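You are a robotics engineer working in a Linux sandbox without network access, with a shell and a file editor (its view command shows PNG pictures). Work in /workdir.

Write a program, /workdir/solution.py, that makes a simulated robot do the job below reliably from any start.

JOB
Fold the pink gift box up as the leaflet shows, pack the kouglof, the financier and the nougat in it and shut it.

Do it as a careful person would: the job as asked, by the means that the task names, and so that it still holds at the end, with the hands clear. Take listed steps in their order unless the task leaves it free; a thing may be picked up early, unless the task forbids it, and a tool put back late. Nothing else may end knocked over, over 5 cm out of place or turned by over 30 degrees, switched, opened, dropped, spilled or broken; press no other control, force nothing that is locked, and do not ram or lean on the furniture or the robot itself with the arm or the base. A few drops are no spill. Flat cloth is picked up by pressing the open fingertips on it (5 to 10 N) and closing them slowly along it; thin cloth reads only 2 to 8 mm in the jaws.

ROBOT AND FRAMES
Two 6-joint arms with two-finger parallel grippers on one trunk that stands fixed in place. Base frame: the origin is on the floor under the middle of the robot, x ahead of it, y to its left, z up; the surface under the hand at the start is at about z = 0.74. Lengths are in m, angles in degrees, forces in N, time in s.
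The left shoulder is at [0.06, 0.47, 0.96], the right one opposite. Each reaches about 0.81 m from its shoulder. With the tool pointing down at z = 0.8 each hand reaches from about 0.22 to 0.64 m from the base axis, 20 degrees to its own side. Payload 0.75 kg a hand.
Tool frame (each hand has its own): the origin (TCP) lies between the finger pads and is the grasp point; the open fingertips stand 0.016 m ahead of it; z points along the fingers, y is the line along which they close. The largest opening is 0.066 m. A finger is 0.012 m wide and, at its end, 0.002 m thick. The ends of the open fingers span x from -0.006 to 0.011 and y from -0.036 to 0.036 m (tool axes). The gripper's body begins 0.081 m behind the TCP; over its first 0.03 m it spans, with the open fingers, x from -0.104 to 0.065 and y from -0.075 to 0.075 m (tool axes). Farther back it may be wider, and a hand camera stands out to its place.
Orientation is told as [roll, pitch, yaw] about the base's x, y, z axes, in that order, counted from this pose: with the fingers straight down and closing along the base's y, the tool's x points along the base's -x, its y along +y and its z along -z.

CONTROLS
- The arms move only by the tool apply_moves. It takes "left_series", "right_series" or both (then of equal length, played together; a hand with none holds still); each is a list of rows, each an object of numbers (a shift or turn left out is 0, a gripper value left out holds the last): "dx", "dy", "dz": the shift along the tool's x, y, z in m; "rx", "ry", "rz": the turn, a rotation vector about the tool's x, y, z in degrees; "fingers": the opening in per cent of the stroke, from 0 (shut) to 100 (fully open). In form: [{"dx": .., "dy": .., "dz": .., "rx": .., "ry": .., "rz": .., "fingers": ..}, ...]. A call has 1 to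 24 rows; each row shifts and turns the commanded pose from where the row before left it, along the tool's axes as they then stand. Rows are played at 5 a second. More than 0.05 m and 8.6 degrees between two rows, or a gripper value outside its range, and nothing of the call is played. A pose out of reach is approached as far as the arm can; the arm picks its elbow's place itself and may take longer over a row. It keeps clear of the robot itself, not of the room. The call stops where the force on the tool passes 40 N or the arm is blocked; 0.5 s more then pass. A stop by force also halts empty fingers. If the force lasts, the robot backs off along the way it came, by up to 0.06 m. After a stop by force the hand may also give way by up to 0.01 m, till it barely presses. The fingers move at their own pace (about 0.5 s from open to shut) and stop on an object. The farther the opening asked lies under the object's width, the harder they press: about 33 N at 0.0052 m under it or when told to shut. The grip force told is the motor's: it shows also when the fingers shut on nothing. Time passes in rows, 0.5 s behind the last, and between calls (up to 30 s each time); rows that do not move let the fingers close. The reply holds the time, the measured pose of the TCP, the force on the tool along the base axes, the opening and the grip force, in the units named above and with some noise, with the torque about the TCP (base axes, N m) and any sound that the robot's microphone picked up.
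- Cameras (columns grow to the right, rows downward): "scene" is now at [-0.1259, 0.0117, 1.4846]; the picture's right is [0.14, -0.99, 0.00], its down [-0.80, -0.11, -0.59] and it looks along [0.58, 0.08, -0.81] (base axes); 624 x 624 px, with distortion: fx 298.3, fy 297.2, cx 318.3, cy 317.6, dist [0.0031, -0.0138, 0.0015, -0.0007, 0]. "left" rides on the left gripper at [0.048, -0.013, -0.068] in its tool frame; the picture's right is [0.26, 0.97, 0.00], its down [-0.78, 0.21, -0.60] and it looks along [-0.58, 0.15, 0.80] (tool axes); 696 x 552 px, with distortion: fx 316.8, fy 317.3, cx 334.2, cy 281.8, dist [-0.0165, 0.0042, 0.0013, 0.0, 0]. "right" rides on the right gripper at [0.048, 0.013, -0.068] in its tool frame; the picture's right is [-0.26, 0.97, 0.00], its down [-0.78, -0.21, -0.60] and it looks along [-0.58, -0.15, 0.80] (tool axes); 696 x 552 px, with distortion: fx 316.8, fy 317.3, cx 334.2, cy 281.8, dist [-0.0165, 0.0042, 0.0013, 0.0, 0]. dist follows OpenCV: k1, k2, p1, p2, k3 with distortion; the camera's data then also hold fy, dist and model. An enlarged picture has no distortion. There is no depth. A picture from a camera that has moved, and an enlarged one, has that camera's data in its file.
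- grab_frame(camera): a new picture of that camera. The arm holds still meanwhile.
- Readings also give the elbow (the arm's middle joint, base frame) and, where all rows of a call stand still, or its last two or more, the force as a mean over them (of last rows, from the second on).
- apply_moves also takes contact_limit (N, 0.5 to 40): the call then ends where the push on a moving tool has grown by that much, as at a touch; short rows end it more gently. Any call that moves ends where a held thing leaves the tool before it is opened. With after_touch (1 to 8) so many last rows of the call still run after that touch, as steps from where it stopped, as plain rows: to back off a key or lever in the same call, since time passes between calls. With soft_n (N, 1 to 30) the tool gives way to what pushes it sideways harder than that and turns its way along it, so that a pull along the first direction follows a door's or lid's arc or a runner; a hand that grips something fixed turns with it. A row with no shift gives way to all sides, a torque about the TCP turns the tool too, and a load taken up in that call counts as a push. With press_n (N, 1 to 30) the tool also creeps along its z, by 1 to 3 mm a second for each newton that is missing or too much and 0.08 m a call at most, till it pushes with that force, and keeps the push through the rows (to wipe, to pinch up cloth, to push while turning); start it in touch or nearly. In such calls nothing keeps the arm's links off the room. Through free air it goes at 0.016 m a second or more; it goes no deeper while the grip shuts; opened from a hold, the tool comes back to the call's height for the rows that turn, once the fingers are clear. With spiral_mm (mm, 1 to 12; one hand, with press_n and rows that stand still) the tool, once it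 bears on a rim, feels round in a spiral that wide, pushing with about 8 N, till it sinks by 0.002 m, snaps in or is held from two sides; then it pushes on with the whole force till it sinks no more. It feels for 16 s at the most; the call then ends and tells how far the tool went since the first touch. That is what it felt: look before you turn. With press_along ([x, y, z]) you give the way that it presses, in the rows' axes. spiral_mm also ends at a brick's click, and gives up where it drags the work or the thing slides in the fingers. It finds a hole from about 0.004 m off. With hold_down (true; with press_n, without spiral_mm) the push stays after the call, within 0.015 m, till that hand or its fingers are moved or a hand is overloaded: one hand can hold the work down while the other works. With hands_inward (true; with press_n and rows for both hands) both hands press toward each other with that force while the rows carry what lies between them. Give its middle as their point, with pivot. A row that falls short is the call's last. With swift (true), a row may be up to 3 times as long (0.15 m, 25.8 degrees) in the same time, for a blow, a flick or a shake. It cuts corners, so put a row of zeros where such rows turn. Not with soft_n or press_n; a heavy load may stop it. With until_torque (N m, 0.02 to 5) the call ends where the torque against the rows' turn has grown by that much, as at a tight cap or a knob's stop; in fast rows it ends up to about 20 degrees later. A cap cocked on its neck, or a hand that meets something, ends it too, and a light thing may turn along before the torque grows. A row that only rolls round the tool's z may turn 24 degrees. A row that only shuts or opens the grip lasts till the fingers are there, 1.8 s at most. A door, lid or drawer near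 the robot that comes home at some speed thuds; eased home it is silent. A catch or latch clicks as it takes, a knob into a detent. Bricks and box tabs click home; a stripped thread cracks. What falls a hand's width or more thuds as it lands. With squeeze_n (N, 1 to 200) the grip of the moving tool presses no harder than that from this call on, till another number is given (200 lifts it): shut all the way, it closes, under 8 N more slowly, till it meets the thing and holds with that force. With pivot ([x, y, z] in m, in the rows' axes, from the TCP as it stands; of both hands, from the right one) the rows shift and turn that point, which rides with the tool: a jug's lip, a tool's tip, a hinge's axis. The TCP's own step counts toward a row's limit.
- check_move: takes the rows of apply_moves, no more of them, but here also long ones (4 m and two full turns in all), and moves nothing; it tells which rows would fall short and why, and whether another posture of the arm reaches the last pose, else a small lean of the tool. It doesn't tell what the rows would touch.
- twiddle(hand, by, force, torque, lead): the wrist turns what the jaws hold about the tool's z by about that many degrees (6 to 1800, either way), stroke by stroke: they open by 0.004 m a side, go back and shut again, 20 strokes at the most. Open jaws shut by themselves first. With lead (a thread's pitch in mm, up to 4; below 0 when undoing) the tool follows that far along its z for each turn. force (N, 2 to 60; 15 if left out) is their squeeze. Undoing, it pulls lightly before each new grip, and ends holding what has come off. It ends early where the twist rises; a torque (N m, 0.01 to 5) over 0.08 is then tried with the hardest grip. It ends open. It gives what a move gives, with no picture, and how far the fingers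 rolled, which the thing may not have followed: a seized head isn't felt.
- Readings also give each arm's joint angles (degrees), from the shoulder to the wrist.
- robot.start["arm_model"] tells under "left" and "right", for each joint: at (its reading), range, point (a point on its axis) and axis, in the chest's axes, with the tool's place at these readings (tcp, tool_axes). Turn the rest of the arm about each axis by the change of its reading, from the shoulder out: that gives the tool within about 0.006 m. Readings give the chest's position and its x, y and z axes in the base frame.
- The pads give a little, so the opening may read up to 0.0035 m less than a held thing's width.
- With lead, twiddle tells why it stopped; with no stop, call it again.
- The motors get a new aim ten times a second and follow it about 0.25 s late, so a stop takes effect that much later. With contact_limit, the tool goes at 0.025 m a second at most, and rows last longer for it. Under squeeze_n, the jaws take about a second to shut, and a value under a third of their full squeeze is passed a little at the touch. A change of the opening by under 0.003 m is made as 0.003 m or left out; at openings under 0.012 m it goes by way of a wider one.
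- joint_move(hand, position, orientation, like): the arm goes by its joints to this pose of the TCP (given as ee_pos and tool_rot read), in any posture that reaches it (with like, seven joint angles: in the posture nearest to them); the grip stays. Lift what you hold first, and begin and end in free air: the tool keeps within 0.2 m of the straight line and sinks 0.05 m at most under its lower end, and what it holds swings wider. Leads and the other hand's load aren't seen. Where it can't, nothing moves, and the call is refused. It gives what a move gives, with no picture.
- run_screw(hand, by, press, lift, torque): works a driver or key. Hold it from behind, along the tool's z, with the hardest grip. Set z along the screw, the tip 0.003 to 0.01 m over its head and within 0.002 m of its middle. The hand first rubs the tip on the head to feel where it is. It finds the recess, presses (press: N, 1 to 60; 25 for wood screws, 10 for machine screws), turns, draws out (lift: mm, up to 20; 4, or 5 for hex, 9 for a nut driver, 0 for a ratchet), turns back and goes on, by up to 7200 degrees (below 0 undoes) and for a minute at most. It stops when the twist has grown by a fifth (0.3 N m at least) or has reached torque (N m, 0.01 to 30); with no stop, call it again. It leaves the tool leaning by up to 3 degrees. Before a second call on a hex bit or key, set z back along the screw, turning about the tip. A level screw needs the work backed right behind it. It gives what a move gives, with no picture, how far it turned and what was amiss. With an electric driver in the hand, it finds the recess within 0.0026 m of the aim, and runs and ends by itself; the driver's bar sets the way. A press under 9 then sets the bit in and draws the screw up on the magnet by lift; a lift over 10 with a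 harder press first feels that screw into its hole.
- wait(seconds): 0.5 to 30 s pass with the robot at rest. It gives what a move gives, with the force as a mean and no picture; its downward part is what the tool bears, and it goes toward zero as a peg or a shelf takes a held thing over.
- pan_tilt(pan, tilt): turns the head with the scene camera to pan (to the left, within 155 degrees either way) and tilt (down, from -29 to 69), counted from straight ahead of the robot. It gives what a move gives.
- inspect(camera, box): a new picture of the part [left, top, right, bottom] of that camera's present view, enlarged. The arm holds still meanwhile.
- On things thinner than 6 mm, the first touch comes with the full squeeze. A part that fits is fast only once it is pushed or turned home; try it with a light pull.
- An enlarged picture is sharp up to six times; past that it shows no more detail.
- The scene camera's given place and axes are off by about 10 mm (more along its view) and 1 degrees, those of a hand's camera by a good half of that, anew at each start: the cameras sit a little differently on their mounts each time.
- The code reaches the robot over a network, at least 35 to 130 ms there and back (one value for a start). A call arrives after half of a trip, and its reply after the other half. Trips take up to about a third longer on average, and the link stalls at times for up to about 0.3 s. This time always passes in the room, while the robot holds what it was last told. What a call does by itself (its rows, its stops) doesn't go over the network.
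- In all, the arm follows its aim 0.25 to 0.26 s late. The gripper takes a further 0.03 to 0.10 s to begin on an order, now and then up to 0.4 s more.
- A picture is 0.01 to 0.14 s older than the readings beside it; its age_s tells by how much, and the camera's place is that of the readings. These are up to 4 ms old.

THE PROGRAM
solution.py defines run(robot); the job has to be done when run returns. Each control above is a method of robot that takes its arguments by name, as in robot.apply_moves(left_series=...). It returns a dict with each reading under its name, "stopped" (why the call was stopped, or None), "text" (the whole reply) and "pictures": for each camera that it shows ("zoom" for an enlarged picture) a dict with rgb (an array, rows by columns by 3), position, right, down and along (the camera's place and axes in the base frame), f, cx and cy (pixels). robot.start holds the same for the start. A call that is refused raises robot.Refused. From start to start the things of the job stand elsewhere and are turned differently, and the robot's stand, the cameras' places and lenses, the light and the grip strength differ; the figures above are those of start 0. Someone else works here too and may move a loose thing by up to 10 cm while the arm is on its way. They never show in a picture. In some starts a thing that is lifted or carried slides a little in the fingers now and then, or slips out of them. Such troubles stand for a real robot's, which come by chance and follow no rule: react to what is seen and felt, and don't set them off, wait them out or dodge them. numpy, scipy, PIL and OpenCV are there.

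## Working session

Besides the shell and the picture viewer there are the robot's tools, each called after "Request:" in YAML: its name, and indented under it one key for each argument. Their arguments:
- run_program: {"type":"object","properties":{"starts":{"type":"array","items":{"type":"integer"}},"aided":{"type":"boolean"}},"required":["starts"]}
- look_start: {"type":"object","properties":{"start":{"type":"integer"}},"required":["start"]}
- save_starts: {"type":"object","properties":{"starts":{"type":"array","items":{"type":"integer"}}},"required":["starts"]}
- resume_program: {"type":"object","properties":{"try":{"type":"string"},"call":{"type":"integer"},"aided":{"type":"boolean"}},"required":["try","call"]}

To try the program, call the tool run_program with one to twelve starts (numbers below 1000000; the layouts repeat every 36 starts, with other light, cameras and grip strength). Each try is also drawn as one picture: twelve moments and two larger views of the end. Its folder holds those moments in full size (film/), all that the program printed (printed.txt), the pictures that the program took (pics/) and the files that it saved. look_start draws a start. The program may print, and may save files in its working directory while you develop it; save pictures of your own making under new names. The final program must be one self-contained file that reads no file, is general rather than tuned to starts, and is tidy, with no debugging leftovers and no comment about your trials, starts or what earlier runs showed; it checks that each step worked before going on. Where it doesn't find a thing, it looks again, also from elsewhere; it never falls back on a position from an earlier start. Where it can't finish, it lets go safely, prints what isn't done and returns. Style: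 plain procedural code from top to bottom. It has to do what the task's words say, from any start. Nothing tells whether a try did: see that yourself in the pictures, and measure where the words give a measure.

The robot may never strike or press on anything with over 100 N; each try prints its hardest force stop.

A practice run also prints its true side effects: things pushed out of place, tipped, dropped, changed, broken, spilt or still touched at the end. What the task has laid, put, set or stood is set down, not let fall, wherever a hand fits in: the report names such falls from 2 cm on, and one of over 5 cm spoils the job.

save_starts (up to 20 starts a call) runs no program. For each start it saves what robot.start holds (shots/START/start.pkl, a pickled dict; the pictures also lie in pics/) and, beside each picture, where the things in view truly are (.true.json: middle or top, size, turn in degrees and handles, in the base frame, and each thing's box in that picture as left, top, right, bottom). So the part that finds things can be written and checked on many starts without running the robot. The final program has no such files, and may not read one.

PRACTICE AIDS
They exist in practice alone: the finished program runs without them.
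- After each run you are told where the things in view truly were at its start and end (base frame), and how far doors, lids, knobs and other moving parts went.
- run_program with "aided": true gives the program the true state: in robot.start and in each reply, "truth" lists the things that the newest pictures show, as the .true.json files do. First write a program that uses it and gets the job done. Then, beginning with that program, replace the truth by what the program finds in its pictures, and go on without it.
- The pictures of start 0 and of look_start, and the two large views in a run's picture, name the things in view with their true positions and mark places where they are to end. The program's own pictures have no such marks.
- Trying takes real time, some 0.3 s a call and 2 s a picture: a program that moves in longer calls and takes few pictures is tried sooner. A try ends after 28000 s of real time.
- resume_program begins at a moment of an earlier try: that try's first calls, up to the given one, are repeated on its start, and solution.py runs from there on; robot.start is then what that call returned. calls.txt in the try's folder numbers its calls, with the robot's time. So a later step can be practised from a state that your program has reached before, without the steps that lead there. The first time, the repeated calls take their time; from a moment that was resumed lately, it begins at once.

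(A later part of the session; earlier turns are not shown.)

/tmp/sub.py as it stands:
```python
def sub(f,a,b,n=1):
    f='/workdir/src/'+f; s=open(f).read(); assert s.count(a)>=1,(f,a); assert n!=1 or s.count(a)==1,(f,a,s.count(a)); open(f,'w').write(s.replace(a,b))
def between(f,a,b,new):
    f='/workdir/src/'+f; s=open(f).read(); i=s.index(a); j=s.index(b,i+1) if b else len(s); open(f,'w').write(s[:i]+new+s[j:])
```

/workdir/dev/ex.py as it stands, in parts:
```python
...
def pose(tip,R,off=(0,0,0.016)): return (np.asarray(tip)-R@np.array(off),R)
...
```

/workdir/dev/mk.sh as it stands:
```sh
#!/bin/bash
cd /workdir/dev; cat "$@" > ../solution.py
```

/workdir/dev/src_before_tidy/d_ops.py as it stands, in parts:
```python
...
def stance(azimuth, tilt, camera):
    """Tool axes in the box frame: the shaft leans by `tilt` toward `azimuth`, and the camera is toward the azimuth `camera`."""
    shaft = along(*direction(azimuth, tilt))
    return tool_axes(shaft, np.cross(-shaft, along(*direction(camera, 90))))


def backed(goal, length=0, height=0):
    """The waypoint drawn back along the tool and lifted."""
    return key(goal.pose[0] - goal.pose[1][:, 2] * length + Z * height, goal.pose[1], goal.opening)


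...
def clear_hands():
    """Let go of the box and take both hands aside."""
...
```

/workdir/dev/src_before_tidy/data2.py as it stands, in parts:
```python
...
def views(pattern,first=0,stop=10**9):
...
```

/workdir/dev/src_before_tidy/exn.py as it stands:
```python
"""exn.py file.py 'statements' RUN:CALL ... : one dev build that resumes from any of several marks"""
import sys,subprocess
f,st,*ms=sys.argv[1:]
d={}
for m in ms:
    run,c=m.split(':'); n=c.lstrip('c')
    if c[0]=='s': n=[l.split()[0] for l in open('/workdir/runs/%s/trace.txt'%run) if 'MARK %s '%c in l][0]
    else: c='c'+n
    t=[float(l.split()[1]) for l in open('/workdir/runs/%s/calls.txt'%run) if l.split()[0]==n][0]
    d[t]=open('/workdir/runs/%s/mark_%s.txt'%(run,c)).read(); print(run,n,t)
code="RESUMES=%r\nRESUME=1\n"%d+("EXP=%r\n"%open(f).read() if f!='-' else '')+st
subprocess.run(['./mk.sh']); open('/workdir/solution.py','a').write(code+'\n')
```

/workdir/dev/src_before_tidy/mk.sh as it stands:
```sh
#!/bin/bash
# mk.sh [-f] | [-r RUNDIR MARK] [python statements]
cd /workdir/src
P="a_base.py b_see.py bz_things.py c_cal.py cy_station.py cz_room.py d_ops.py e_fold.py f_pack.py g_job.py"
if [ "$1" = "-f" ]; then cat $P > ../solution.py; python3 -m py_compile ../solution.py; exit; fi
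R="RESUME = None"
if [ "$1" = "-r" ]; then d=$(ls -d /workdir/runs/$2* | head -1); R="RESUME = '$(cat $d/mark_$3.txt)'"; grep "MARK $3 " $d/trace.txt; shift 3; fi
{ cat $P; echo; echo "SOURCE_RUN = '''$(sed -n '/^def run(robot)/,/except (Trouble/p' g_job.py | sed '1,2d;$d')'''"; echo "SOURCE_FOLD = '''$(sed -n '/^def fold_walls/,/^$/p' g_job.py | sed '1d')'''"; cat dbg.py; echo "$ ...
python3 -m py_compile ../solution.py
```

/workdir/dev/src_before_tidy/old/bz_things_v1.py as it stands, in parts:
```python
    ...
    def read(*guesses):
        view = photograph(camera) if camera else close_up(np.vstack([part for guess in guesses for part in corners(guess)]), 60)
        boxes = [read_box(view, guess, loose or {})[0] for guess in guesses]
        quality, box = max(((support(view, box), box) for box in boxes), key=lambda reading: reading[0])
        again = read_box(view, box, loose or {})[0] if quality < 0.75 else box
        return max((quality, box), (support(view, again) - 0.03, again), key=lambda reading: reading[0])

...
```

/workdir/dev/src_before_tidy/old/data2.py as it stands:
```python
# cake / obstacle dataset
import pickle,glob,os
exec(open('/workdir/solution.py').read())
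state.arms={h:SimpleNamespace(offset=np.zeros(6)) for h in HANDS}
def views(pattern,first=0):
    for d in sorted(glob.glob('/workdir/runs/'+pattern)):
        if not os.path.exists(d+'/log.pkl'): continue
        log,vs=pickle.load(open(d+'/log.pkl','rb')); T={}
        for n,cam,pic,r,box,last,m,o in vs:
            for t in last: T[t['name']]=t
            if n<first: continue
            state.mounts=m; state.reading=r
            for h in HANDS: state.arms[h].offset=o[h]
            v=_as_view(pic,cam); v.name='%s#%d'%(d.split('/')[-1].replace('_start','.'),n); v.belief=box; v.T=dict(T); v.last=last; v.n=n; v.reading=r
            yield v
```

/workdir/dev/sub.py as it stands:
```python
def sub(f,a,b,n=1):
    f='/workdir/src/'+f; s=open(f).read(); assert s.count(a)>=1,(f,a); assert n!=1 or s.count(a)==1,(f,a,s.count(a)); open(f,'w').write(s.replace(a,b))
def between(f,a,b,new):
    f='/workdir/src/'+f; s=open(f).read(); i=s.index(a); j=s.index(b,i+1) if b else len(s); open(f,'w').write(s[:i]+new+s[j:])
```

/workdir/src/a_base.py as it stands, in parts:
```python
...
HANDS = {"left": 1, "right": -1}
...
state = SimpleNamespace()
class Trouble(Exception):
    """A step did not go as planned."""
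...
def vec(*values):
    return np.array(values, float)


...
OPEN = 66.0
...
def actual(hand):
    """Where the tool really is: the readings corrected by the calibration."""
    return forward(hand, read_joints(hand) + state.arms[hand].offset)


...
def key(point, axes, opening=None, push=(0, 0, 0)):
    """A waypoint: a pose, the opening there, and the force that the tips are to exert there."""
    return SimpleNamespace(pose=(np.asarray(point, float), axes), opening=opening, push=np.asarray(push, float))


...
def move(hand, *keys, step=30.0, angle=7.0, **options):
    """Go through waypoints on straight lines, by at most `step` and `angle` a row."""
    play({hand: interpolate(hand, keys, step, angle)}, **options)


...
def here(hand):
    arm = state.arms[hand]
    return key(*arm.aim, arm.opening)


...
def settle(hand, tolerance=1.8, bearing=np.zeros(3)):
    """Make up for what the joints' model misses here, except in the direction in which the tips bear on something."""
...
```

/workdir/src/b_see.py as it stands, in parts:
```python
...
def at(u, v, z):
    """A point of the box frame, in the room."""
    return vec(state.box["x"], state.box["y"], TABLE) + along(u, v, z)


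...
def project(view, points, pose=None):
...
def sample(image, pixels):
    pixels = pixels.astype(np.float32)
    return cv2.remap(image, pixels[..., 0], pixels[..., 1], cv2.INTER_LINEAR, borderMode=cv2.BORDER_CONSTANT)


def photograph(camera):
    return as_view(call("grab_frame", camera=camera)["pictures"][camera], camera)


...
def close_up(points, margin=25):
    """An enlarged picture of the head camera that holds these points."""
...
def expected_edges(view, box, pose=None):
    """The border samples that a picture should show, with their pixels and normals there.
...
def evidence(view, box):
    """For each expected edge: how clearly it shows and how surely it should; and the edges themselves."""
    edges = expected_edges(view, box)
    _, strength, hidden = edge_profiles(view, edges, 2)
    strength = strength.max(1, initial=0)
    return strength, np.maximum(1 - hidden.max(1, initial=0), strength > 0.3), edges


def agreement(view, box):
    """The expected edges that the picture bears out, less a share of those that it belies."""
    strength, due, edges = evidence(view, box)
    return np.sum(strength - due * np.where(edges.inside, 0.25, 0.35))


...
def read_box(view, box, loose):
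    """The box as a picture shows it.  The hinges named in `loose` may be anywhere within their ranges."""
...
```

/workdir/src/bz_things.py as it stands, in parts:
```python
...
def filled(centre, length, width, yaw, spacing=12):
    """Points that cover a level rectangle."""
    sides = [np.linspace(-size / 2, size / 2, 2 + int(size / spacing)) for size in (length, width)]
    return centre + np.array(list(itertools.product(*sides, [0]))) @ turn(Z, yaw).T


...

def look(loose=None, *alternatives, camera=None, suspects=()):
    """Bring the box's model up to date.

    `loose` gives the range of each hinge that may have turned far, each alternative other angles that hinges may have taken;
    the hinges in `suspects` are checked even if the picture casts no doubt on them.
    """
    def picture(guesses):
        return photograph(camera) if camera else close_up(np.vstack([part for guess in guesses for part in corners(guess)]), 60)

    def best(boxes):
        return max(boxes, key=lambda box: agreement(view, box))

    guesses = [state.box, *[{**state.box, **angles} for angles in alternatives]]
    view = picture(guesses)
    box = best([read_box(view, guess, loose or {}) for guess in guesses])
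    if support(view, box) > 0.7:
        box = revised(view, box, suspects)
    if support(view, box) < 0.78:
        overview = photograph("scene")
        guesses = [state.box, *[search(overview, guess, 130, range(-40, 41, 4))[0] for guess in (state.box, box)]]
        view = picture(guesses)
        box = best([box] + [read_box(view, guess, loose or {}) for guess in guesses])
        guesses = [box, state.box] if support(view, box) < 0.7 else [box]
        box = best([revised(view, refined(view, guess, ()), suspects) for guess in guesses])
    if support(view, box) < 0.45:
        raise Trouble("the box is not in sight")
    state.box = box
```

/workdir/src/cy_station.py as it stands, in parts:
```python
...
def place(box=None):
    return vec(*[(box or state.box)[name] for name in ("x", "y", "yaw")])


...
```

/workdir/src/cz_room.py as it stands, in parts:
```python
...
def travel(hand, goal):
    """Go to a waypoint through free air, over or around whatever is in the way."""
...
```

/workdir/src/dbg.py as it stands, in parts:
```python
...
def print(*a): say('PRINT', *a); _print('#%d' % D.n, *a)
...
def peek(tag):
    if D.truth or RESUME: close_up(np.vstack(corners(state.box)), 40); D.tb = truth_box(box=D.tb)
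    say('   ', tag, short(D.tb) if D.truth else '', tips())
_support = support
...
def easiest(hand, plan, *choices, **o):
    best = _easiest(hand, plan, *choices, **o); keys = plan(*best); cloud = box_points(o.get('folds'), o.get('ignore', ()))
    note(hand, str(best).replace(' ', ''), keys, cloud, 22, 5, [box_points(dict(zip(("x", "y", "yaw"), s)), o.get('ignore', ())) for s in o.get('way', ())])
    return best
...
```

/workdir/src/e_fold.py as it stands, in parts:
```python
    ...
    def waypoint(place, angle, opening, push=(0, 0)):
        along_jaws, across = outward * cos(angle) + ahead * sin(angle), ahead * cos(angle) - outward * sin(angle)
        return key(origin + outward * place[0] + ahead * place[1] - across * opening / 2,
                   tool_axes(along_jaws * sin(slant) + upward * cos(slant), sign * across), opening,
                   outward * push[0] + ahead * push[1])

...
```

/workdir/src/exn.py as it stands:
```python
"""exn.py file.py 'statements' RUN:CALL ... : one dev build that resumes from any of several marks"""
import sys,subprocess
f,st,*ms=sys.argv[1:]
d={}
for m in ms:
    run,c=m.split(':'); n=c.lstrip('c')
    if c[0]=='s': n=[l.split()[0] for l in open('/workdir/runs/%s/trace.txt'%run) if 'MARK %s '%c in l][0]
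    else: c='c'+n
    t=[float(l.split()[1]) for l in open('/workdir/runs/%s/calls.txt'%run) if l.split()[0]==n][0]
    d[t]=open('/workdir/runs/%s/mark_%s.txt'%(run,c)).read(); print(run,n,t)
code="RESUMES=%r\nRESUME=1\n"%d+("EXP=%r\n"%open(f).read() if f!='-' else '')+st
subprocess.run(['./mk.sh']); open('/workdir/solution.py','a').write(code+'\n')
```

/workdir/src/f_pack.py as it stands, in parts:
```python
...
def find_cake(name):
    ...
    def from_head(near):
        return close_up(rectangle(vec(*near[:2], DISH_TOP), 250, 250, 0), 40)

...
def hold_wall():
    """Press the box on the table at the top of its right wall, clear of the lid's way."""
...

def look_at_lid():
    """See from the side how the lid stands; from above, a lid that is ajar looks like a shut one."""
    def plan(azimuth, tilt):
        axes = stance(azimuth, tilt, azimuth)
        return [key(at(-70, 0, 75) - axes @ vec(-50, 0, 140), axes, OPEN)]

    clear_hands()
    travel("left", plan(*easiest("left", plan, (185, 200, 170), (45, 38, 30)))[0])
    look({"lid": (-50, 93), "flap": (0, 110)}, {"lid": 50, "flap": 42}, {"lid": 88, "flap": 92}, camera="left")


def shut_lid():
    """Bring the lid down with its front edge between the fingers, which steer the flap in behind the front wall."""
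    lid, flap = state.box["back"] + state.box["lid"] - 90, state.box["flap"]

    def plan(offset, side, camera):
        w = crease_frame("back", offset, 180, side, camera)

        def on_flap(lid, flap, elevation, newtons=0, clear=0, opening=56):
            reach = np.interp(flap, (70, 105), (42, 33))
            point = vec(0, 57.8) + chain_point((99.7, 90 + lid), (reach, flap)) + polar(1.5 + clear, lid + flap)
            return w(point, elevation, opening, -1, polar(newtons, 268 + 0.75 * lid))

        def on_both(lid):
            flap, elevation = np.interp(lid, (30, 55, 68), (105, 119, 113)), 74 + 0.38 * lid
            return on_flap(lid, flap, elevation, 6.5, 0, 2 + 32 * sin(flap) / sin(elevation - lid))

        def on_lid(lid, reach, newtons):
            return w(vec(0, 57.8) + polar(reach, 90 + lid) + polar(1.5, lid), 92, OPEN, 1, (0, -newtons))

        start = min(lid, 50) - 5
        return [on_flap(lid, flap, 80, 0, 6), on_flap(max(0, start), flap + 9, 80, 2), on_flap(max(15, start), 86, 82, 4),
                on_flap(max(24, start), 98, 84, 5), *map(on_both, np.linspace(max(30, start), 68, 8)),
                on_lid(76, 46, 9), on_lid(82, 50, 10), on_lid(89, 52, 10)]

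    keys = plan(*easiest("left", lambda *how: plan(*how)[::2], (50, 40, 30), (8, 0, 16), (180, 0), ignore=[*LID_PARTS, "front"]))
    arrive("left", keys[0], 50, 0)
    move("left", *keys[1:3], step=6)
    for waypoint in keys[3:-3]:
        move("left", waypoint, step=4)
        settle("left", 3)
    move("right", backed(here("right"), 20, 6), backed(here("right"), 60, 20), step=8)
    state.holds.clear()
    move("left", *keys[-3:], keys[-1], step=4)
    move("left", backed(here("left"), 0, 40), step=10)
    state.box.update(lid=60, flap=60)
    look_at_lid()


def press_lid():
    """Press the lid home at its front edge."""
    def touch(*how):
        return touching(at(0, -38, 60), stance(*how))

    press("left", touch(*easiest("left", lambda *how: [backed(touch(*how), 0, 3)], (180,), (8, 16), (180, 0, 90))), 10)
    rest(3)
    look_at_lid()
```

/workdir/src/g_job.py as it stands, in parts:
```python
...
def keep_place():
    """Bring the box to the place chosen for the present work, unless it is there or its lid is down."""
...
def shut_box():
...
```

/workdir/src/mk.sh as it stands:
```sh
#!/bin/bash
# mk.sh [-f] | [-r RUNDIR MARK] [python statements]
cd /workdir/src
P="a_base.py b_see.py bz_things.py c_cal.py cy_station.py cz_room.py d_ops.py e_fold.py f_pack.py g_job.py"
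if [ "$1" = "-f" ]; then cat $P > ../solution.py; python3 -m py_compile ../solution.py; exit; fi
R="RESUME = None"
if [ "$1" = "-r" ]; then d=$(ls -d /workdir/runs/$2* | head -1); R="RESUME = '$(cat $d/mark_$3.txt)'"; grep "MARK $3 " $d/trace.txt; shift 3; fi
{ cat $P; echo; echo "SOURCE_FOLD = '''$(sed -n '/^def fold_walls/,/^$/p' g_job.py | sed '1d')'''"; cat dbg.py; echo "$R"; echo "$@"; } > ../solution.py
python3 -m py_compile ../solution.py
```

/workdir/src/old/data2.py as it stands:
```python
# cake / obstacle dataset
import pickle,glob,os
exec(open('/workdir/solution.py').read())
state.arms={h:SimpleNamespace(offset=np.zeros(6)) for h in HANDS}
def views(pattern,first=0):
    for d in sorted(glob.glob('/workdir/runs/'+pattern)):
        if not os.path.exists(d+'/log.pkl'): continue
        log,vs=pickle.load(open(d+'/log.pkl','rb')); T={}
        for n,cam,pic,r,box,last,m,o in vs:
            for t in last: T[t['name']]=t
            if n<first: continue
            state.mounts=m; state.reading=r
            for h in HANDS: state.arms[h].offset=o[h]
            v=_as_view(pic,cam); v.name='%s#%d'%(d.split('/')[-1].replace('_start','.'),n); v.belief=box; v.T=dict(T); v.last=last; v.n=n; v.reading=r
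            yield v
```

```bash
cd /workdir/src; cat data2.py; cat > /tmp/a.py <<'EOF'
exec(open('/workdir/src/data2.py').read())
out=[]
for run in ('117_start24','122_start29','119_start24'):
    vs=[v for v in views(run,0,3000) if v.camera=='left']
    v=vs[0]
    t={**v.belief}
    for x in v.truthlist if hasattr(v,'truthlist') else []: pass
    print(run,v.n,[k for k in vars(v)])
EOF
python3 /tmp/a.py
```

```text
# logged pictures with truth
import pickle,glob,os
exec(open('/workdir/solution.py').read()); print=_print
state.arms={h:SimpleNamespace(offset=np.zeros(6)) for h in HANDS}
def views(pattern,first=0,stop=10**9):
    for d in sorted(glob.glob('/workdir/runs/'+pattern)):
        T={}; tb=None
        for f in sorted(glob.glob(d+'/log*.pkl')):
            for n,cam,pic,r,box,last,m,o in pickle.load(open(f,'rb'))[1]:
                for t in last: T[t['name']]=t
                if box: tb=truth_box(last,tb or box); tb.pop('tilt',0)
                if not first<=n<=stop: continue
                if pic['rgb'].ndim<3: pic={**pic,'rgb':cv2.imdecode(pic['rgb'],1)[...,::-1]}
                state.mounts=m; state.reading=r
                for h in HANDS: state.arms[h].offset=o[h]
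                v=_as_view(pic,cam); v.name='%s#%d'%(d.split('/')[-1].replace('_start','.'),n); v.belief=box; v.T=dict(T); v.last=last; v.n=n; v.reading=r; v.truth=tb; v.raw=pic['rgb']
                yield v
117_start24 962 ['camera', 'rgb', 'colours', 'told', 'focal', 'centre', 'dist', 'joints', 'pose', 'name', 'belief', 'T', 'last', 'n', 'reading', 'truth', 'raw']
122_start29 1024 ['camera', 'rgb', 'colours', 'told', 'focal', 'centre', 'dist', 'joints', 'pose', 'name', 'belief', 'T', 'last', 'n', 'reading', 'truth', 'raw']
119_start24 977 ['camera', 'rgb', 'colours', 'told', 'focal', 'centre', 'dist', 'joints', 'pose', 'name', 'belief', 'T', 'last', 'n', 'reading', 'truth', 'raw']
```

```bash
cd /workdir/src; cat > /tmp/a.py <<'EOF'
exec(open('/workdir/src/data2.py').read())
state.locked={s+p for s in HANDS for p in (' outer',' top',' inner',' front ear',' back ear')}|{'front','back'}
out=[]
def draw(v,b,col,im):
    e=expected_edges(v,b); s,due,_=evidence(v,b)
    for p,x,d in zip(e.pixels,s,due): cv2.circle(im,tuple(np.round(p*2).astype(int)),2,col if x>0.3 else ((255,0,0) if d>0.5 else (128,128,128)),-1)
for run in ('117_start24','122_start29'):
    v=[v for v in views(run,0,3000) if v.camera=='left'][0]
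    row=[]
    for alt in ({"lid": 50, "flap": 42}, {"lid": 88, "flap": 92}):
        b=read_box(v,{**v.belief,**alt},{"lid": (-50, 93), "flap": (0, 110)})
        print(run,np.round(place(b)),np.round(place(v.truth)),round(b['lid']),round(b['flap']),round(agreement(v,b),1),round(_support(v,b),2))
        im=cv2.resize(np.ascontiguousarray(v.raw),None,fx=2,fy=2); draw(v,b,(0,255,0),im); row.append(im[60:660,350:1000])
    out.append(np.hstack(row))
cv2.imwrite('/tmp/o.png',np.vstack(out)[...,::-1])
EOF
python3 /tmp/a.py
```

```text
117_start24 [330. 111. -89.] [336. 111. -90.] 90 80 68.2 0.65
117_start24 [329. 111. -89.] [336. 111. -90.] 90 80 67.6 0.65
122_start29 [337. 115. -92.] [344. 114. -92.] 91 86 79.1 0.9
122_start29 [337. 115. -92.] [344. 114. -92.] 91 86 78.1 0.9
```

View /tmp/o.png

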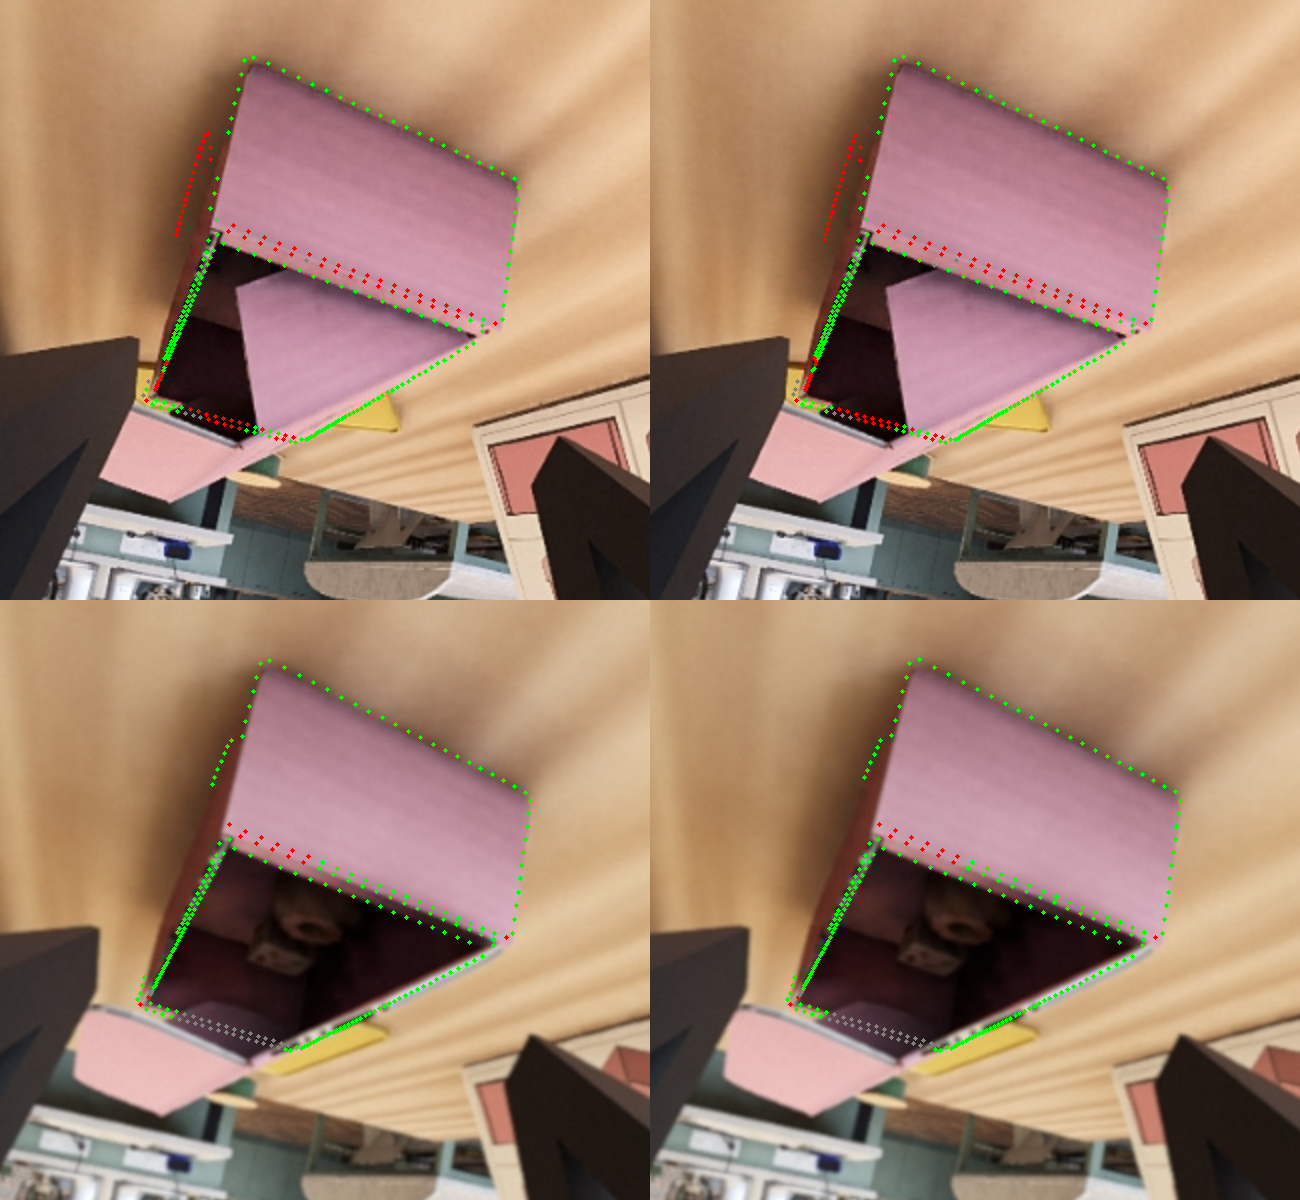

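```bash
cd /workdir/src; cat > /tmp/a.py <<'EOF'
exec(open('/workdir/src/data2.py').read())
state.locked={s+p for s in HANDS for p in (' outer',' top',' inner',' front ear',' back ear')}|{'front','back'}
for run in ('105_*','111_*','115_*','117_*','118_*','119_*','12[0-2]_*'):
  for v in views(run,650,3000):
    if v.camera!='left' or not v.belief or v.belief['left outer']<80: continue
    b=read_box(v,{**v.belief,"lid": 88, "flap": 92},{"lid": (66, 93)}); state.box=b
    top=sample(v.rgb[...,0],project(v,filled(at(0,-30,60),160,20,b['yaw'],8))[None])[0]
    wall=sample(v.rgb[...,0],project(v,np.array([at(-110,y,z) for y in (-30,0,30) for z in (15,30,45)]))[None])[0]
    print(v.name,'true %.0f %.0f'%(v.truth['lid'],v.truth['flap']),'read %.0f %.0f'%(b['lid'],b['flap']),np.round(place(b)-place(v.truth)),'wall %.0f top'%np.median(wall),np.round(np.percentile(top,(10,30,50,90))),'q %.2f'%_support(v,b))
EOF
python3 /tmp/a.py
```

```text
105.17#848 true 85 94 read 88 92 [-3.  6.  0.] wall 167 top [176. 182. 183. 185.] q 0.79
105.17#866 true 92 88 read 89 92 [-3.  6. -0.] wall 180 top [185. 189. 194. 196.] q 0.68
105.17#868 true 92 88 read 89 92 [-3.  6. -0.] wall 191 top [196. 200. 205. 208.] q 0.68
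105.43#1028 true 88 92 read 90 92 [-5.  3. -0.] wall 181 top [183. 191. 196. 199.] q 0.79
105.43#1046 true 91 88 read 88 92 [-6.  3. -0.] wall 203 top [205. 210. 216. 219.] q 0.68
105.43#1048 true 91 88 read 89 92 [-6.  3. -0.] wall 189 top [192. 198. 203. 206.] q 0.68
105.46#837 true 92 88 read 87 92 [-1.  4.  0.] wall 202 top [210. 218. 222. 225.] q 0.65
105.46#839 true 92 88 read 87 92 [-2.  3.  0.] wall 194 top [200. 207. 213. 216.] q 0.65
105.46#856 true 92 88 read 88 92 [-1.  4.  1.] wall 191 top [191. 198. 208. 211.] q 0.63
105.46#858 true 92 88 read 88 92 [-1.  3.  1.] wall 197 top [197. 206. 215. 218.] q 0.64
105.49#1326 true 88 92 read 89 92 [-8.  1. -1.] wall 223 top [228. 237. 239. 241.] q 0.80
105.49#1345 true 91 88 read 87 92 [-8.  1. -1.] wall 231 top [235. 242. 244. 247.] q 0.63
105.49#1347 true 91 88 read 87 92 [-8.  1. -1.] wall 228 top [231. 237. 240. 243.] q 0.63
105.51#795 true 87 92 read 89 92 [-12.  -2.  -1.] wall 206 top [216. 224. 227. 229.] q 0.80
105.51#816 true 91 88 read 88 92 [-12.  -2.  -1.] wall 191 top [199. 204. 208. 210.] q 0.66
105.51#818 true 91 88 read 88 92 [-12.  -2.  -1.] wall 195 top [205. 208. 214. 217.] q 0.66
105.52#820 true 87 92 read 90 92 [-4.  0. -0.] wall 204 top [218. 223. 226. 228.] q 0.79
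105.52#837 true 91 88 read 88 92 [-4. -0. -1.] wall 215 top [222. 228. 234. 238.] q 0.65
105.52#839 true 91 88 read 88 92 [-5. -1. -1.] wall 209 top [216. 222. 228. 231.] q 0.64
105.54#938 true 87 92 read 89 92 [-0. -0. -1.] wall 156 top [188. 195. 196. 200.] q 0.87
105.54#956 true 91 88 read 88 92 [-1.  1. -1.] wall 156 top [184. 191. 194. 198.] q 0.69
105.54#958 true 91 88 read 88 92 [-1.  0. -1.] wall 147 top [173. 178. 182. 185.] q 0.69
105.55#955 true -2 47 read 92 92 [56.  7. -1.] wall 156 top [143. 154. 156. 159.] q 0.19
105.55#957 true -2 47 read 91 92 [56.  6. -1.] wall 147 top [136. 148. 149. 152.] q 0.20
105.55#967 true -2 47 read 92 92 [34.  5.  0.] wall 140 top [ 77. 104. 115. 158.] q 0.39
105.55#969 true -2 47 read 92 92 [41.  5.  0.] wall 152 top [ 94. 127. 147. 174.] q 0.34
111.36#829 true 87 92 read 90 92 [ 0. -6. -1.] wall 173 top [188. 195. 202. 204.] q 0.77
111.36#831 true 87 92 read 90 92 [-0. -7. -1.] wall 195 top [209. 216. 226. 228.] q 0.78
111.36#849 true 91 88 read 87 92 [ 0. -5. -2.] wall 192 top [211. 220. 223. 227.] q 0.64
111.36#851 true 91 88 read 87 92 [-0. -7. -2.] wall 185 top [200. 208. 213. 216.] q 0.64
111.37#787 true 87 92 read 89 92 [ 7. -0. -1.] wall 165 top [215. 219. 225. 226.] q 0.97
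111.37#806 true 91 88 read 89 92 [ 7. -0. -1.] wall 158 top [205. 212. 215. 218.] q 0.83
111.38#981 true 87 93 read 87 92 [-4.  3. -0.] wall 210 top [204. 207. 218. 220.] q 0.79
111.38#1000 true 91 88 read 86 92 [-4.  3.  0.] wall 209 top [201. 205. 213. 215.] q 0.61
111.38#1002 true 91 88 read 85 92 [-4.  3.  0.] wall 217 top [208. 213. 220. 222.] q 0.62
111.39#807 true 87 92 read 89 92 [-1. -1. -0.] wall 195 top [205. 208. 214. 215.] q 0.80
111.39#823 true 91 88 read 88 92 [-2. -1. -0.] wall 216 top [223. 226. 231. 233.] q 0.64
111.39#825 true 91 88 read 88 92 [-2. -2. -0.] wall 209 top [216. 220. 225. 227.] q 0.62
111.40#784 true 87 93 read 90 92 [ 1.  4. -0.] wall 212 top [194. 203. 211. 214.] q 0.77
111.40#786 true 87 93 read 90 92 [ 1.  4. -0.] wall 206 top [189. 196. 207. 209.] q 0.78
111.40#802 true 91 88 read 89 92 [1. 4. 1.] wall 206 top [186. 195. 204. 206.] q 0.66
111.40#804 true 91 88 read 89 92 [1. 4. 1.] wall 205 top [184. 194. 201. 204.] q 0.66
111.41#852 true 88 92 read 89 92 [-8. -1. -1.] wall 200 top [202. 206. 209. 212.] q 0.81
111.41#869 true 91 88 read 88 92 [-7. -1. -1.] wall 207 top [208. 212. 215. 218.] q 0.66
111.41#871 true 91 88 read 88 92 [-7. -1. -1.] wall 214 top [213. 217. 220. 223.] q 0.65
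111.42#895 true 87 93 read 89 92 [-0.  0.  0.] wall 205 top [213. 220. 228. 231.] q 0.80
111.42#914 true 91 88 read 89 92 [-1.  1. -0.] wall 212 top [222. 231. 234. 239.] q 0.67
111.42#916 true 91 88 read 88 92 [-1.  0.  0.] wall 199 top [209. 218. 220. 225.] q 0.68
111.44#764 true 88 91 read 89 92 [5. 0. 0.] wall 194 top [205. 214. 217. 219.] q 0.80
111.44#782 true 91 88 read 88 92 [5. 1. 0.] wall 168 top [179. 184. 186. 189.] q 0.64
111.44#784 true 91 88 read 88 92 [5. 1. 0.] wall 192 top [203. 210. 214. 216.] q 0.66
111.45#831 true 88 92 read 88 92 [-2.  0. -1.] wall 166 top [195. 203. 207. 209.] q 0.94
111.45#848 true 91 88 read 87 92 [-1.  0. -1.] wall 177 top [208. 218. 220. 223.] q 0.78
111.45#850 true 91 88 read 87 92 [-2. -0. -1.] wall 178 top [213. 221. 226. 228.] q 0.77
111.53#944 true 91 88 read 90 92 [-4.  8.  0.] wall 211 top [216. 221. 227. 229.] q 0.66
111.53#946 true 91 88 read 89 92 [-4.  8.  0.] wall 205 top [210. 214. 219. 222.] q 0.69
111.53#963 true 91 88 read 90 92 [-3.  8.  0.] wall 202 top [208. 212. 217. 220.] q 0.65
111.53#965 true 91 88 read 89 92 [-3.  7.  0.] wall 193 top [197. 202. 207. 209.] q 0.65
115.20#918 true 34 65 read 90 92 [-6.  2.  0.] wall 211 top [ 33.  47.  73. 226.] q 0.73
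115.20#924 true 34 65 read 90 92 [-1.  2.  3.] wall 202 top [ 38.  46.  72. 215.] q 0.64
115.20#961 true 86 93 read 88 92 [-8.  1. -1.] wall 204 top [214. 224. 232. 235.] q 0.79
115.20#979 true 91 88 read 88 92 [-9.  2. -1.] wall 205 top [217. 221. 225. 230.] q 0.67
115.20#981 true 91 88 read 88 92 [-9.  2. -1.] wall 179 top [191. 196. 200. 204.] q 0.68
115.22#754 true 88 92 read 90 92 [-7.  3. -1.] wall 185 top [201. 207. 209. 211.] q 0.79
115.22#773 true 91 88 read 88 92 [-7.  3. -1.] wall 184 top [196. 201. 203. 208.] q 0.66
115.22#775 true 91 88 read 88 92 [-7.  2. -1.] wall 193 top [206. 211. 214. 218.] q 0.65
115.24#967 true 4 57 read 86 92 [40.  3. -3.] wall 216 top [105. 209. 214. 219.] q 0.25
115.24#969 true 4 57 read 85 95 [41.  2. -3.] wall 196 top [ 94. 189. 194. 199.] q 0.24
115.24#979 true 4 57 read 69 92 [33.  3. -0.] wall 203 top [ 94. 141. 199. 206.] q 0.26
115.24#981 true 4 57 read 69 92 [32.  3. -0.] wall 196 top [ 88. 140. 194. 200.] q 0.23
115.29#1003 true 12 58 read 89 92 [39.  2. -1.] wall 192 top [128. 197. 201. 204.] q 0.13
115.29#1005 true 12 58 read 92 92 [25.  2. -0.] wall 186 top [ 84. 161. 205. 211.] q 0.16
115.29#1015 true 12 58 read 90 92 [43.  2. -2.] wall 198 top [204. 214. 217. 223.] q 0.14
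115.29#1017 true 12 58 read 90 92 [45.  1. -3.] wall 197 top [209. 219. 222. 227.] q 0.13
117.24#962 true 50 46 read 92 92 [-6.  0.  1.] wall 189 top [ 26.  31.  33. 172.] q 0.72
117.24#964 true 50 46 read 91 92 [-6.  0.  1.] wall 197 top [ 28.  33.  36. 181.] q 0.72
118.24#976 true 51 46 read 91 92 [-6.  0.  0.] wall 182 top [ 19.  24.  30. 183.] q 0.63
118.24#978 true 51 46 read 91 92 [-6. -0.  0.] wall 187 top [ 22.  26.  31. 193.] q 0.65
119.24#977 true 6 70 read 78 92 [39. -0. 11.] wall 189 top [ 47.  86. 168. 198.] q 0.22
119.24#979 true 6 70 read 80 92 [39. -1. 11.] wall 198 top [ 47.  97. 184. 209.] q 0.22
120.24#987 true 91 88 read 90 92 [-4.  1.  1.] wall 181 top [205. 218. 223. 225.] q 0.89
121.24#987 true 91 88 read 90 92 [13.  1.  1.] wall 182 top [192. 220. 223. 226.] q 0.41
122.29#1024 true 49 48 read 90 96 [-8.  1. -0.] wall 191 top [33. 40. 49. 72.] q 0.88
```

```bash
cd /workdir/src; grep -n "camera=" *.py | grep -v dbg; python3 - <<'EOF'
exec(open('/tmp/sub.py').read())
between('f_pack.py','def look_at_lid','def shut_lid','''def look_at_lid():
    """See how the lid stands.  From above, a lid that is ajar looks shut; from the side, the dark inside gives it away."""
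    def plan(azimuth, tilt):
        axes = stance(azimuth, tilt, azimuth)
        return [key(at(-70, 0, 75) - axes @ vec(-50, 0, 140), axes, OPEN)]

    def shades(points):
        return sample(view.rgb[..., 0], project(view, points)[None])

    shut, ajar = {"lid": 88, "flap": 92}, {"lid": 50, "flap": 46}
    clear_hands()
    look({"lid": (-50, 93), "flap": (0, 110)}, {"lid": 10, "flap": 60}, ajar, shut)
    seen = {name: state.box[name] for name in shut}
    if seen["lid"] < 30:
        return
    travel("left", plan(*easiest("left", plan, (185, 200, 170), (45, 38, 30)))[0])
    view = photograph("left")
    state.box = read_box(view, {**state.box, **shut}, {"lid": (66, 93)})
    wall = np.median(shades(np.array([at(-110, v, 30) for v in range(-30, 31, 10)])))
    if np.mean(shades(filled(at(0, -30, 60), 160, 20, state.box["yaw"])) < 0.6 * wall) > 0.2:
        state.box.update(seen if seen["lid"] < 62 else ajar)


''')
sub('f_pack.py','''    state.box.update(lid=60, flap=60)
    look_at_lid()''','''    look_at_lid()''')
sub('f_pack.py','lid, flap = state.box["back"] + state.box["lid"] - 90, state.box["flap"]','lid, flap = min(55, state.box["back"] + state.box["lid"] - 90), state.box["flap"]')
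sub('f_pack.py','start = min(lid, 50) - 5','start = lid - 8')
sub('bz_things.py','def look(loose=None, *alternatives, camera=None, suspects=()):','def look(loose=None, *alternatives, suspects=()):')
sub('bz_things.py','return photograph(camera) if camera else close_up(','return close_up(')
sub('bz_things.py','for guess in (state.box, box)]]','for guess in (*guesses, box)]]')
EOF
cat > /tmp/x1.py <<'EOF'
look_at_lid(); peek('res %.0f %.0f %s'%(state.box['lid'],state.box['flap'],np.round(place())))
EOF
tail -3 ../runs/118_start24/calls.txt; ls ../runs/118_start24 | head -20
```

```text
b_see.py:142:    view = SimpleNamespace(camera=camera, rgb=rgb, colours=colour_maps(rgb),
b_see.py:180:    return as_view(call("grab_frame", camera=camera)["pictures"][camera], camera)
b_see.py:198:    reply = call("inspect", camera="scene", box=[u - half, v - half, u + half, v + half])
bz_things.py:111:def look(loose=None, *alternatives, camera=None, suspects=()):
f_pack.py:190:    look({"lid": (-50, 93), "flap": (0, 110)}, {"lid": 50, "flap": 42}, {"lid": 88, "flap": 92}, camera="left")
976 1736.1 s grab_frame
977 1739.6 s grab_frame
978 1739.8 s grab_frame
calls.txt
film
film.png
log00.pkl
mark_c943.txt
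mark_end.txt
pics
printed.txt
solution.py
trace.txt
```

```bash
cd /workdir/src; python3 - <<'EOF'
s=open('f_pack.py').read()
f=s[s.index('def shut_lid'):s.index('def press_lid')]
a=f.replace('def shut_lid','def bad_lid').replace('268 + 0.75 * lid','262').replace('settle("left", 3)','pass')
b=f.replace('def shut_lid','def bad_lid').replace('268 + 0.75 * lid','290 + lid').replace('settle("left", 3)','pass')
t='''
bad_lid(); peek('res %.0f %.0f %s'%(state.box['lid'],state.box['flap'],np.round(place())))
shut_box(); peek('end')
'''
open('/tmp/x1.py','w').write(a+t); open('/tmp/x2.py','w').write(b+t)
EOF
python3 exn.py /tmp/x1.py "QUIET=2500; D.trace=set()" 115_start24:943 | tail -1
```

```text
115_start24 943 1688.5
```

Request:
resume_program:
  try: "115_start24"
  call: 943
  aided: true

```text
start 24: the program ran to its end; ended at 1777 s after 48 calls; force stops 0; side effects: none; picture: runs/123_start24/film.png
truly, at the start (base frame, m): pink gift box middle [0.268, 0.226, 0.741], turned -104.0 degrees; kouglof middle [0.431, -0.071, 0.755], turned 126.0 degrees; pink gift box inside top [0.272, 0.225, 0.743], turned -104.0 degrees; financier middle [0.366, -0.118, 0.753], turned 126.0 degrees; nougat middle [0.301, -0.164, 0.754], turned 126.0 degrees; pink gift box back wall middle [0.346, 0.206, 0.741], turned to -0.0 degrees (shut 90.0, open 0.0); gold cake dish middle [0.366, -0.118, 0.744], turned 126.0 degrees; pink gift box lid middle [0.423, 0.186, 0.741], turned to -0.0 degrees (shut 90.0, open 0.0); pink gift box left back ear middle [0.376, 0.329, 0.741], turned to 0.0 degrees (shut 90.0, open 0.0); pink gift box right inner wall middle [0.218, 0.031, 0.741], turned to 0.0 degrees (shut 90.0, open 0.0); pink gift box left lid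 wing middle [0.452, 0.3, 0.741], turned to 0.0 degrees (shut 90.0, open 0.0); pink gift box left outer wall middle [0.302, 0.359, 0.741], turned to -0.0 degrees (shut 90.0, open 0.0); pink gift box right wall top middle [0.226, 0.061, 0.741], turned to -0.0 degrees (shut 90.0, open 0.0); pink gift box right back ear middle [0.313, 0.083, 0.741], turned to 0.0 degrees (shut 90.0, open 0.0); pink gift box front wall middle [0.19, 0.246, 0.741], turned to 0.0 degrees (shut 90.0, open 0.0); pink gift box left wall top middle [0.31, 0.39, 0.741], turned to -0.0 degrees (shut 90.0, open 0.0)
truly, at the end (base frame, m): pink gift box middle [0.327, 0.118, 0.741], turned -86.0 degrees; twine spool middle [0.315, -0.34, 0.757], turned 180.0 degrees; pink gift box left wall top middle [0.32, 0.223, 0.8], turned to 88.8 degrees (shut 90.0, open 0.0); twine spool middle [0.435, -0.34, 0.757], turned 180.0 degrees; pink gift box left outer wall middle [0.32, 0.227, 0.771], turned to 89.5 degrees (shut 90.0, open 0.0); pink gift box left front ear middle [0.291, 0.221, 0.769], turned to 89.4 degrees (shut 90.0, open 0.0); pink gift box left inner wall middle [0.32, 0.219, 0.771], turned to 90.5 degrees (shut 90.0, open 0.0); pink gift box left lid wing middle [0.322, 0.213, 0.776], turned to 97.2 degrees (shut 90.0, open 0.0); slate platter middle [0.385, 0.62, 0.743], turned -90.0 degrees; pink gift box lid middle [0.327, 0.118, 0.797], turned to 91.4 degrees (shut 90.0, open 0.0); pink gift box front wall middle [0.275, 0.115, 0.77], turned to 89.2 degrees (shut 90.0, open 0.0); pink gift box tuck flap middle [0.278, 0.115, 0.769], turned to 88.1 degrees (shut 90.0, open 0.0); pink gift box back wall middle [0.378, 0.121, 0.771], turned to 91.2 degrees (shut 90.0, open 0.0);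 gold cake dish middle [0.366, -0.118, 0.744], turned 126.0 degrees
truly, parts that move: pink gift box back wall turns from 90 (shut) to 0 (open) degrees: -0 at the start, -0 to 91.3 on the way, 91.2 at the end; pink gift box lid turns from 90 (shut) to 0 (open) degrees: -0 at the start, -27.3 to 91.4 on the way, 91.4 at the end; pink gift box left back ear turns from 90 (shut) to 0 (open) degrees: 0 at the start, 0 to 89.5 on the way, 89.5 at the end; pink gift box right inner wall turns from 90 (shut) to 0 (open) degrees: 0 at the start, 0 to 84.5 on the way, 84.5 at the end; pink gift box left lid wing turns from 90 (shut) to 0 (open) degrees: 0 at the start, 0 to 97.2 on the way, 97.2 at the end; pink gift box left outer wall turns from 90 (shut) to 0 (open) degrees: -0 at the start, -0 to 89.5 on the way, 89.5 at the end; pink gift box right wall top turns from 90 (shut) to 0 (open) degrees: -0 at the start, -0 to 95 on the way, 94.8 at the end; pink gift box right back ear turns from 90 (shut) to 0 (open) degrees: 0 at the start, 0 to 89.5 on the way, 89.5 at the end
    look (328 117 -86) front 89 back 90 lid 91 flap 96 lfe 89 lbe 90 lw 97 lo 90 lt 89 li 90 rfe 90 rbe 90 rw 95 ro 90 rt 87 ri 92 | q 0.96 
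    res 90 92 [321. 116. -87.] (328 117 -86) flap 88 l[-203 -14 138 e -0 -1 -0 F 1 0 1 g66]
press_lid
    pressed l[-2 -41 60 e -0 -0 -1 F 0 1 11 g0]
    peak (328 117 -86) rt 95 l[-2 -41 60 e -0 -0 -1 F 2 2 11 g0]
    look (327 118 -86)  | q 0.96 
    end (327 118 -86)
```

```bash
cd /workdir/src; sed -i 's/polar(newtons, 262)/polar(newtons, 235)/' /tmp/x1.py; cat > /tmp/x3.py <<EOF
$(sed '/^shut_box/d' /tmp/x2.py)
hold_wall()
$(cat /tmp/x1.py)
EOF
python3 exn.py /tmp/x3.py "QUIET=2500; D.trace=set()" 115_start24:943 | tail -1
```

```text
115_start24 943 1688.5
```

Request:
resume_program:
  try: "115_start24"
  call: 943
  aided: true

```text
start 24: the program ran to its end; ended at 1768 s after 43 calls; force stops 0; side effects: none; picture: runs/124_start24/film.png
truly, at the start (base frame, m): pink gift box middle [0.268, 0.226, 0.741], turned -104.0 degrees; kouglof middle [0.431, -0.071, 0.755], turned 126.0 degrees; pink gift box inside top [0.272, 0.225, 0.743], turned -104.0 degrees; financier middle [0.366, -0.118, 0.753], turned 126.0 degrees; nougat middle [0.301, -0.164, 0.754], turned 126.0 degrees; pink gift box back wall middle [0.346, 0.206, 0.741], turned to -0.0 degrees (shut 90.0, open 0.0); gold cake dish middle [0.366, -0.118, 0.744], turned 126.0 degrees; pink gift box lid middle [0.423, 0.186, 0.741], turned to -0.0 degrees (shut 90.0, open 0.0); pink gift box left back ear middle [0.376, 0.329, 0.741], turned to 0.0 degrees (shut 90.0, open 0.0); pink gift box right inner wall middle [0.218, 0.031, 0.741], turned to 0.0 degrees (shut 90.0, open 0.0); pink gift box left lid wing middle [0.452, 0.3, 0.741], turned to 0.0 degrees (shut 90.0, open 0.0); pink gift box left outer wall middle [0.302, 0.359, 0.741], turned to -0.0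 degrees (shut 90.0, open 0.0); pink gift box right wall top middle [0.226, 0.061, 0.741], turned to -0.0 degrees (shut 90.0, open 0.0); pink gift box right back ear middle [0.313, 0.083, 0.741], turned to 0.0 degrees (shut 90.0, open 0.0); pink gift box front wall middle [0.19, 0.246, 0.741], turned to 0.0 degrees (shut 90.0, open 0.0); pink gift box left wall top middle [0.31, 0.39, 0.741], turned to -0.0 degrees (shut 90.0, open 0.0)
truly, at the end (base frame, m): pink gift box middle [0.296, 0.192, 0.741], turned -121.0 degrees; kouglof middle [0.306, 0.189, 0.754], turned 5.0 degrees; pink gift box inside top [0.299, 0.19, 0.743], turned -121.0 degrees; financier middle [0.334, 0.237, 0.752], turned 159.0 degrees; nougat middle [0.282, 0.137, 0.753], turned -123.0 degrees; pink gift box left lid wing middle [0.367, 0.259, 0.848], turned to 96.8 degrees (shut 90.0, open 0.0); twine spool middle [0.315, -0.34, 0.757], turned 180.0 degrees; pink gift box left wall top middle [0.35, 0.282, 0.8], turned to 88.8 degrees (shut 90.0, open 0.0); pink gift box tuck flap middle [0.313, 0.182, 0.909], turned to 62.0 degrees (shut 90.0, open 0.0); pink gift box left outer wall middle [0.351, 0.285, 0.771], turned to 89.5 degrees (shut 90.0, open 0.0); pink gift box left inner wall middle [0.348, 0.279, 0.771], turned to 90.5 degrees (shut 90.0, open 0.0); pink gift box left back ear middle [0.374, 0.267, 0.769], turned to 89.4 degrees (shut 90.0, open 0.0); twine spool middle [0.435, -0.34, 0.757], turned 180.0 degrees; pink gift box lid middle [0.336, 0.167, 0.849], turned to 4.7 degrees (shut 90.0, open 0.0); pink gift box front wall middle [0.251, 0.218, 0.77], turned to 89.9 degrees (shut 90.0, open 0.0); slate platter middle [0.385, 0.62, 0.743], turned -90.0 degrees
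truly, parts that move: pink gift box back wall turns from 90 (shut) to 0 (open) degrees: -0 at the start, -0 to 91.3 on the way, 90 at the end; pink gift box lid turns from 90 (shut) to 0 (open) degrees: -0 at the start, -27.3 to 36.9 on the way, 4.7 at the end; pink gift box left back ear turns from 90 (shut) to 0 (open) degrees: 0 at the start, 0 to 89.4 on the way, 89.4 at the end; pink gift box right inner wall turns from 90 (shut) to 0 (open) degrees: 0 at the start, 0 to 84.6 on the way, 84.6 at the end; pink gift box left lid wing turns from 90 (shut) to 0 (open) degrees: 0 at the start, 0 to 97.2 on the way, 96.8 at the end; pink gift box left outer wall turns from 90 (shut) to 0 (open) degrees: -0 at the start, -0 to 89.5 on the way, 89.5 at the end; pink gift box right wall top turns from 90 (shut) to 0 (open) degrees: -0 at the start, -0 to 95 on the way, 94.7 at the end; pink gift box right back ear turns from 90 (shut) to 0 (open) degrees: 0 at the start, 0 to 89.5 on the way, 89.4 at the end
    look (296 192 -121) front 90 back 90 lid 5 flap 62 lfe 89 lbe 89 lw 97 lo 90 lt 89 li 90 rfe 90 rbe 90 rw 96 ro 90 rt 87 ri 92 | q 0.93 
    res 5 63 [ 291.  191. -120.] (296 192 -121)  
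    plan r (0,44,0) | plat -26
#982 NOT DONE stage 16 the right hand finds no hold
```

```bash
cd /workdir/src; python3 - <<'EOF'
exec(open('/tmp/sub.py').read())
sub('f_pack.py','''        settle("left", 3)
''','''        settle("left", 3)
        if np.linalg.norm(actual("left")[0] - waypoint.pose[0]) > 9:
            raise Trouble("the lid does not follow the hand")
''')
sub('f_pack.py','move("left", backed(here("left"), 0, 40), step=10)\n    look_at_lid()','move("left", backed(here("left"), 0, 20), backed(here("left"), 0, 115), step=12)\n    look_at_lid()')
s=open('f_pack.py').read()
f=s[s.index('def shut_lid'):s.index('def press_lid')].replace('settle("left", 3)','pass').replace('> 9:','> 99:')
a=f.replace('def shut_lid','def bad_lid').replace('268 + 0.75 * lid','235')
b=f.replace('def shut_lid','def bad_lid').replace('268 + 0.75 * lid','290 + lid')
t='''
bad_lid(); peek('res %.0f %.0f %s'%(state.box['lid'],state.box['flap'],np.round(place())))
'''
open('/tmp/x3.py','w').write(b+t+'keep_place(); hold_wall()\n'+a+t+"shut_box(); peek('end')\n")
EOF
python3 exn.py /tmp/x3.py "QUIET=2500; D.trace=set()" 115_start24:943 | tail -1
```

```text
115_start24 943 1688.5
```

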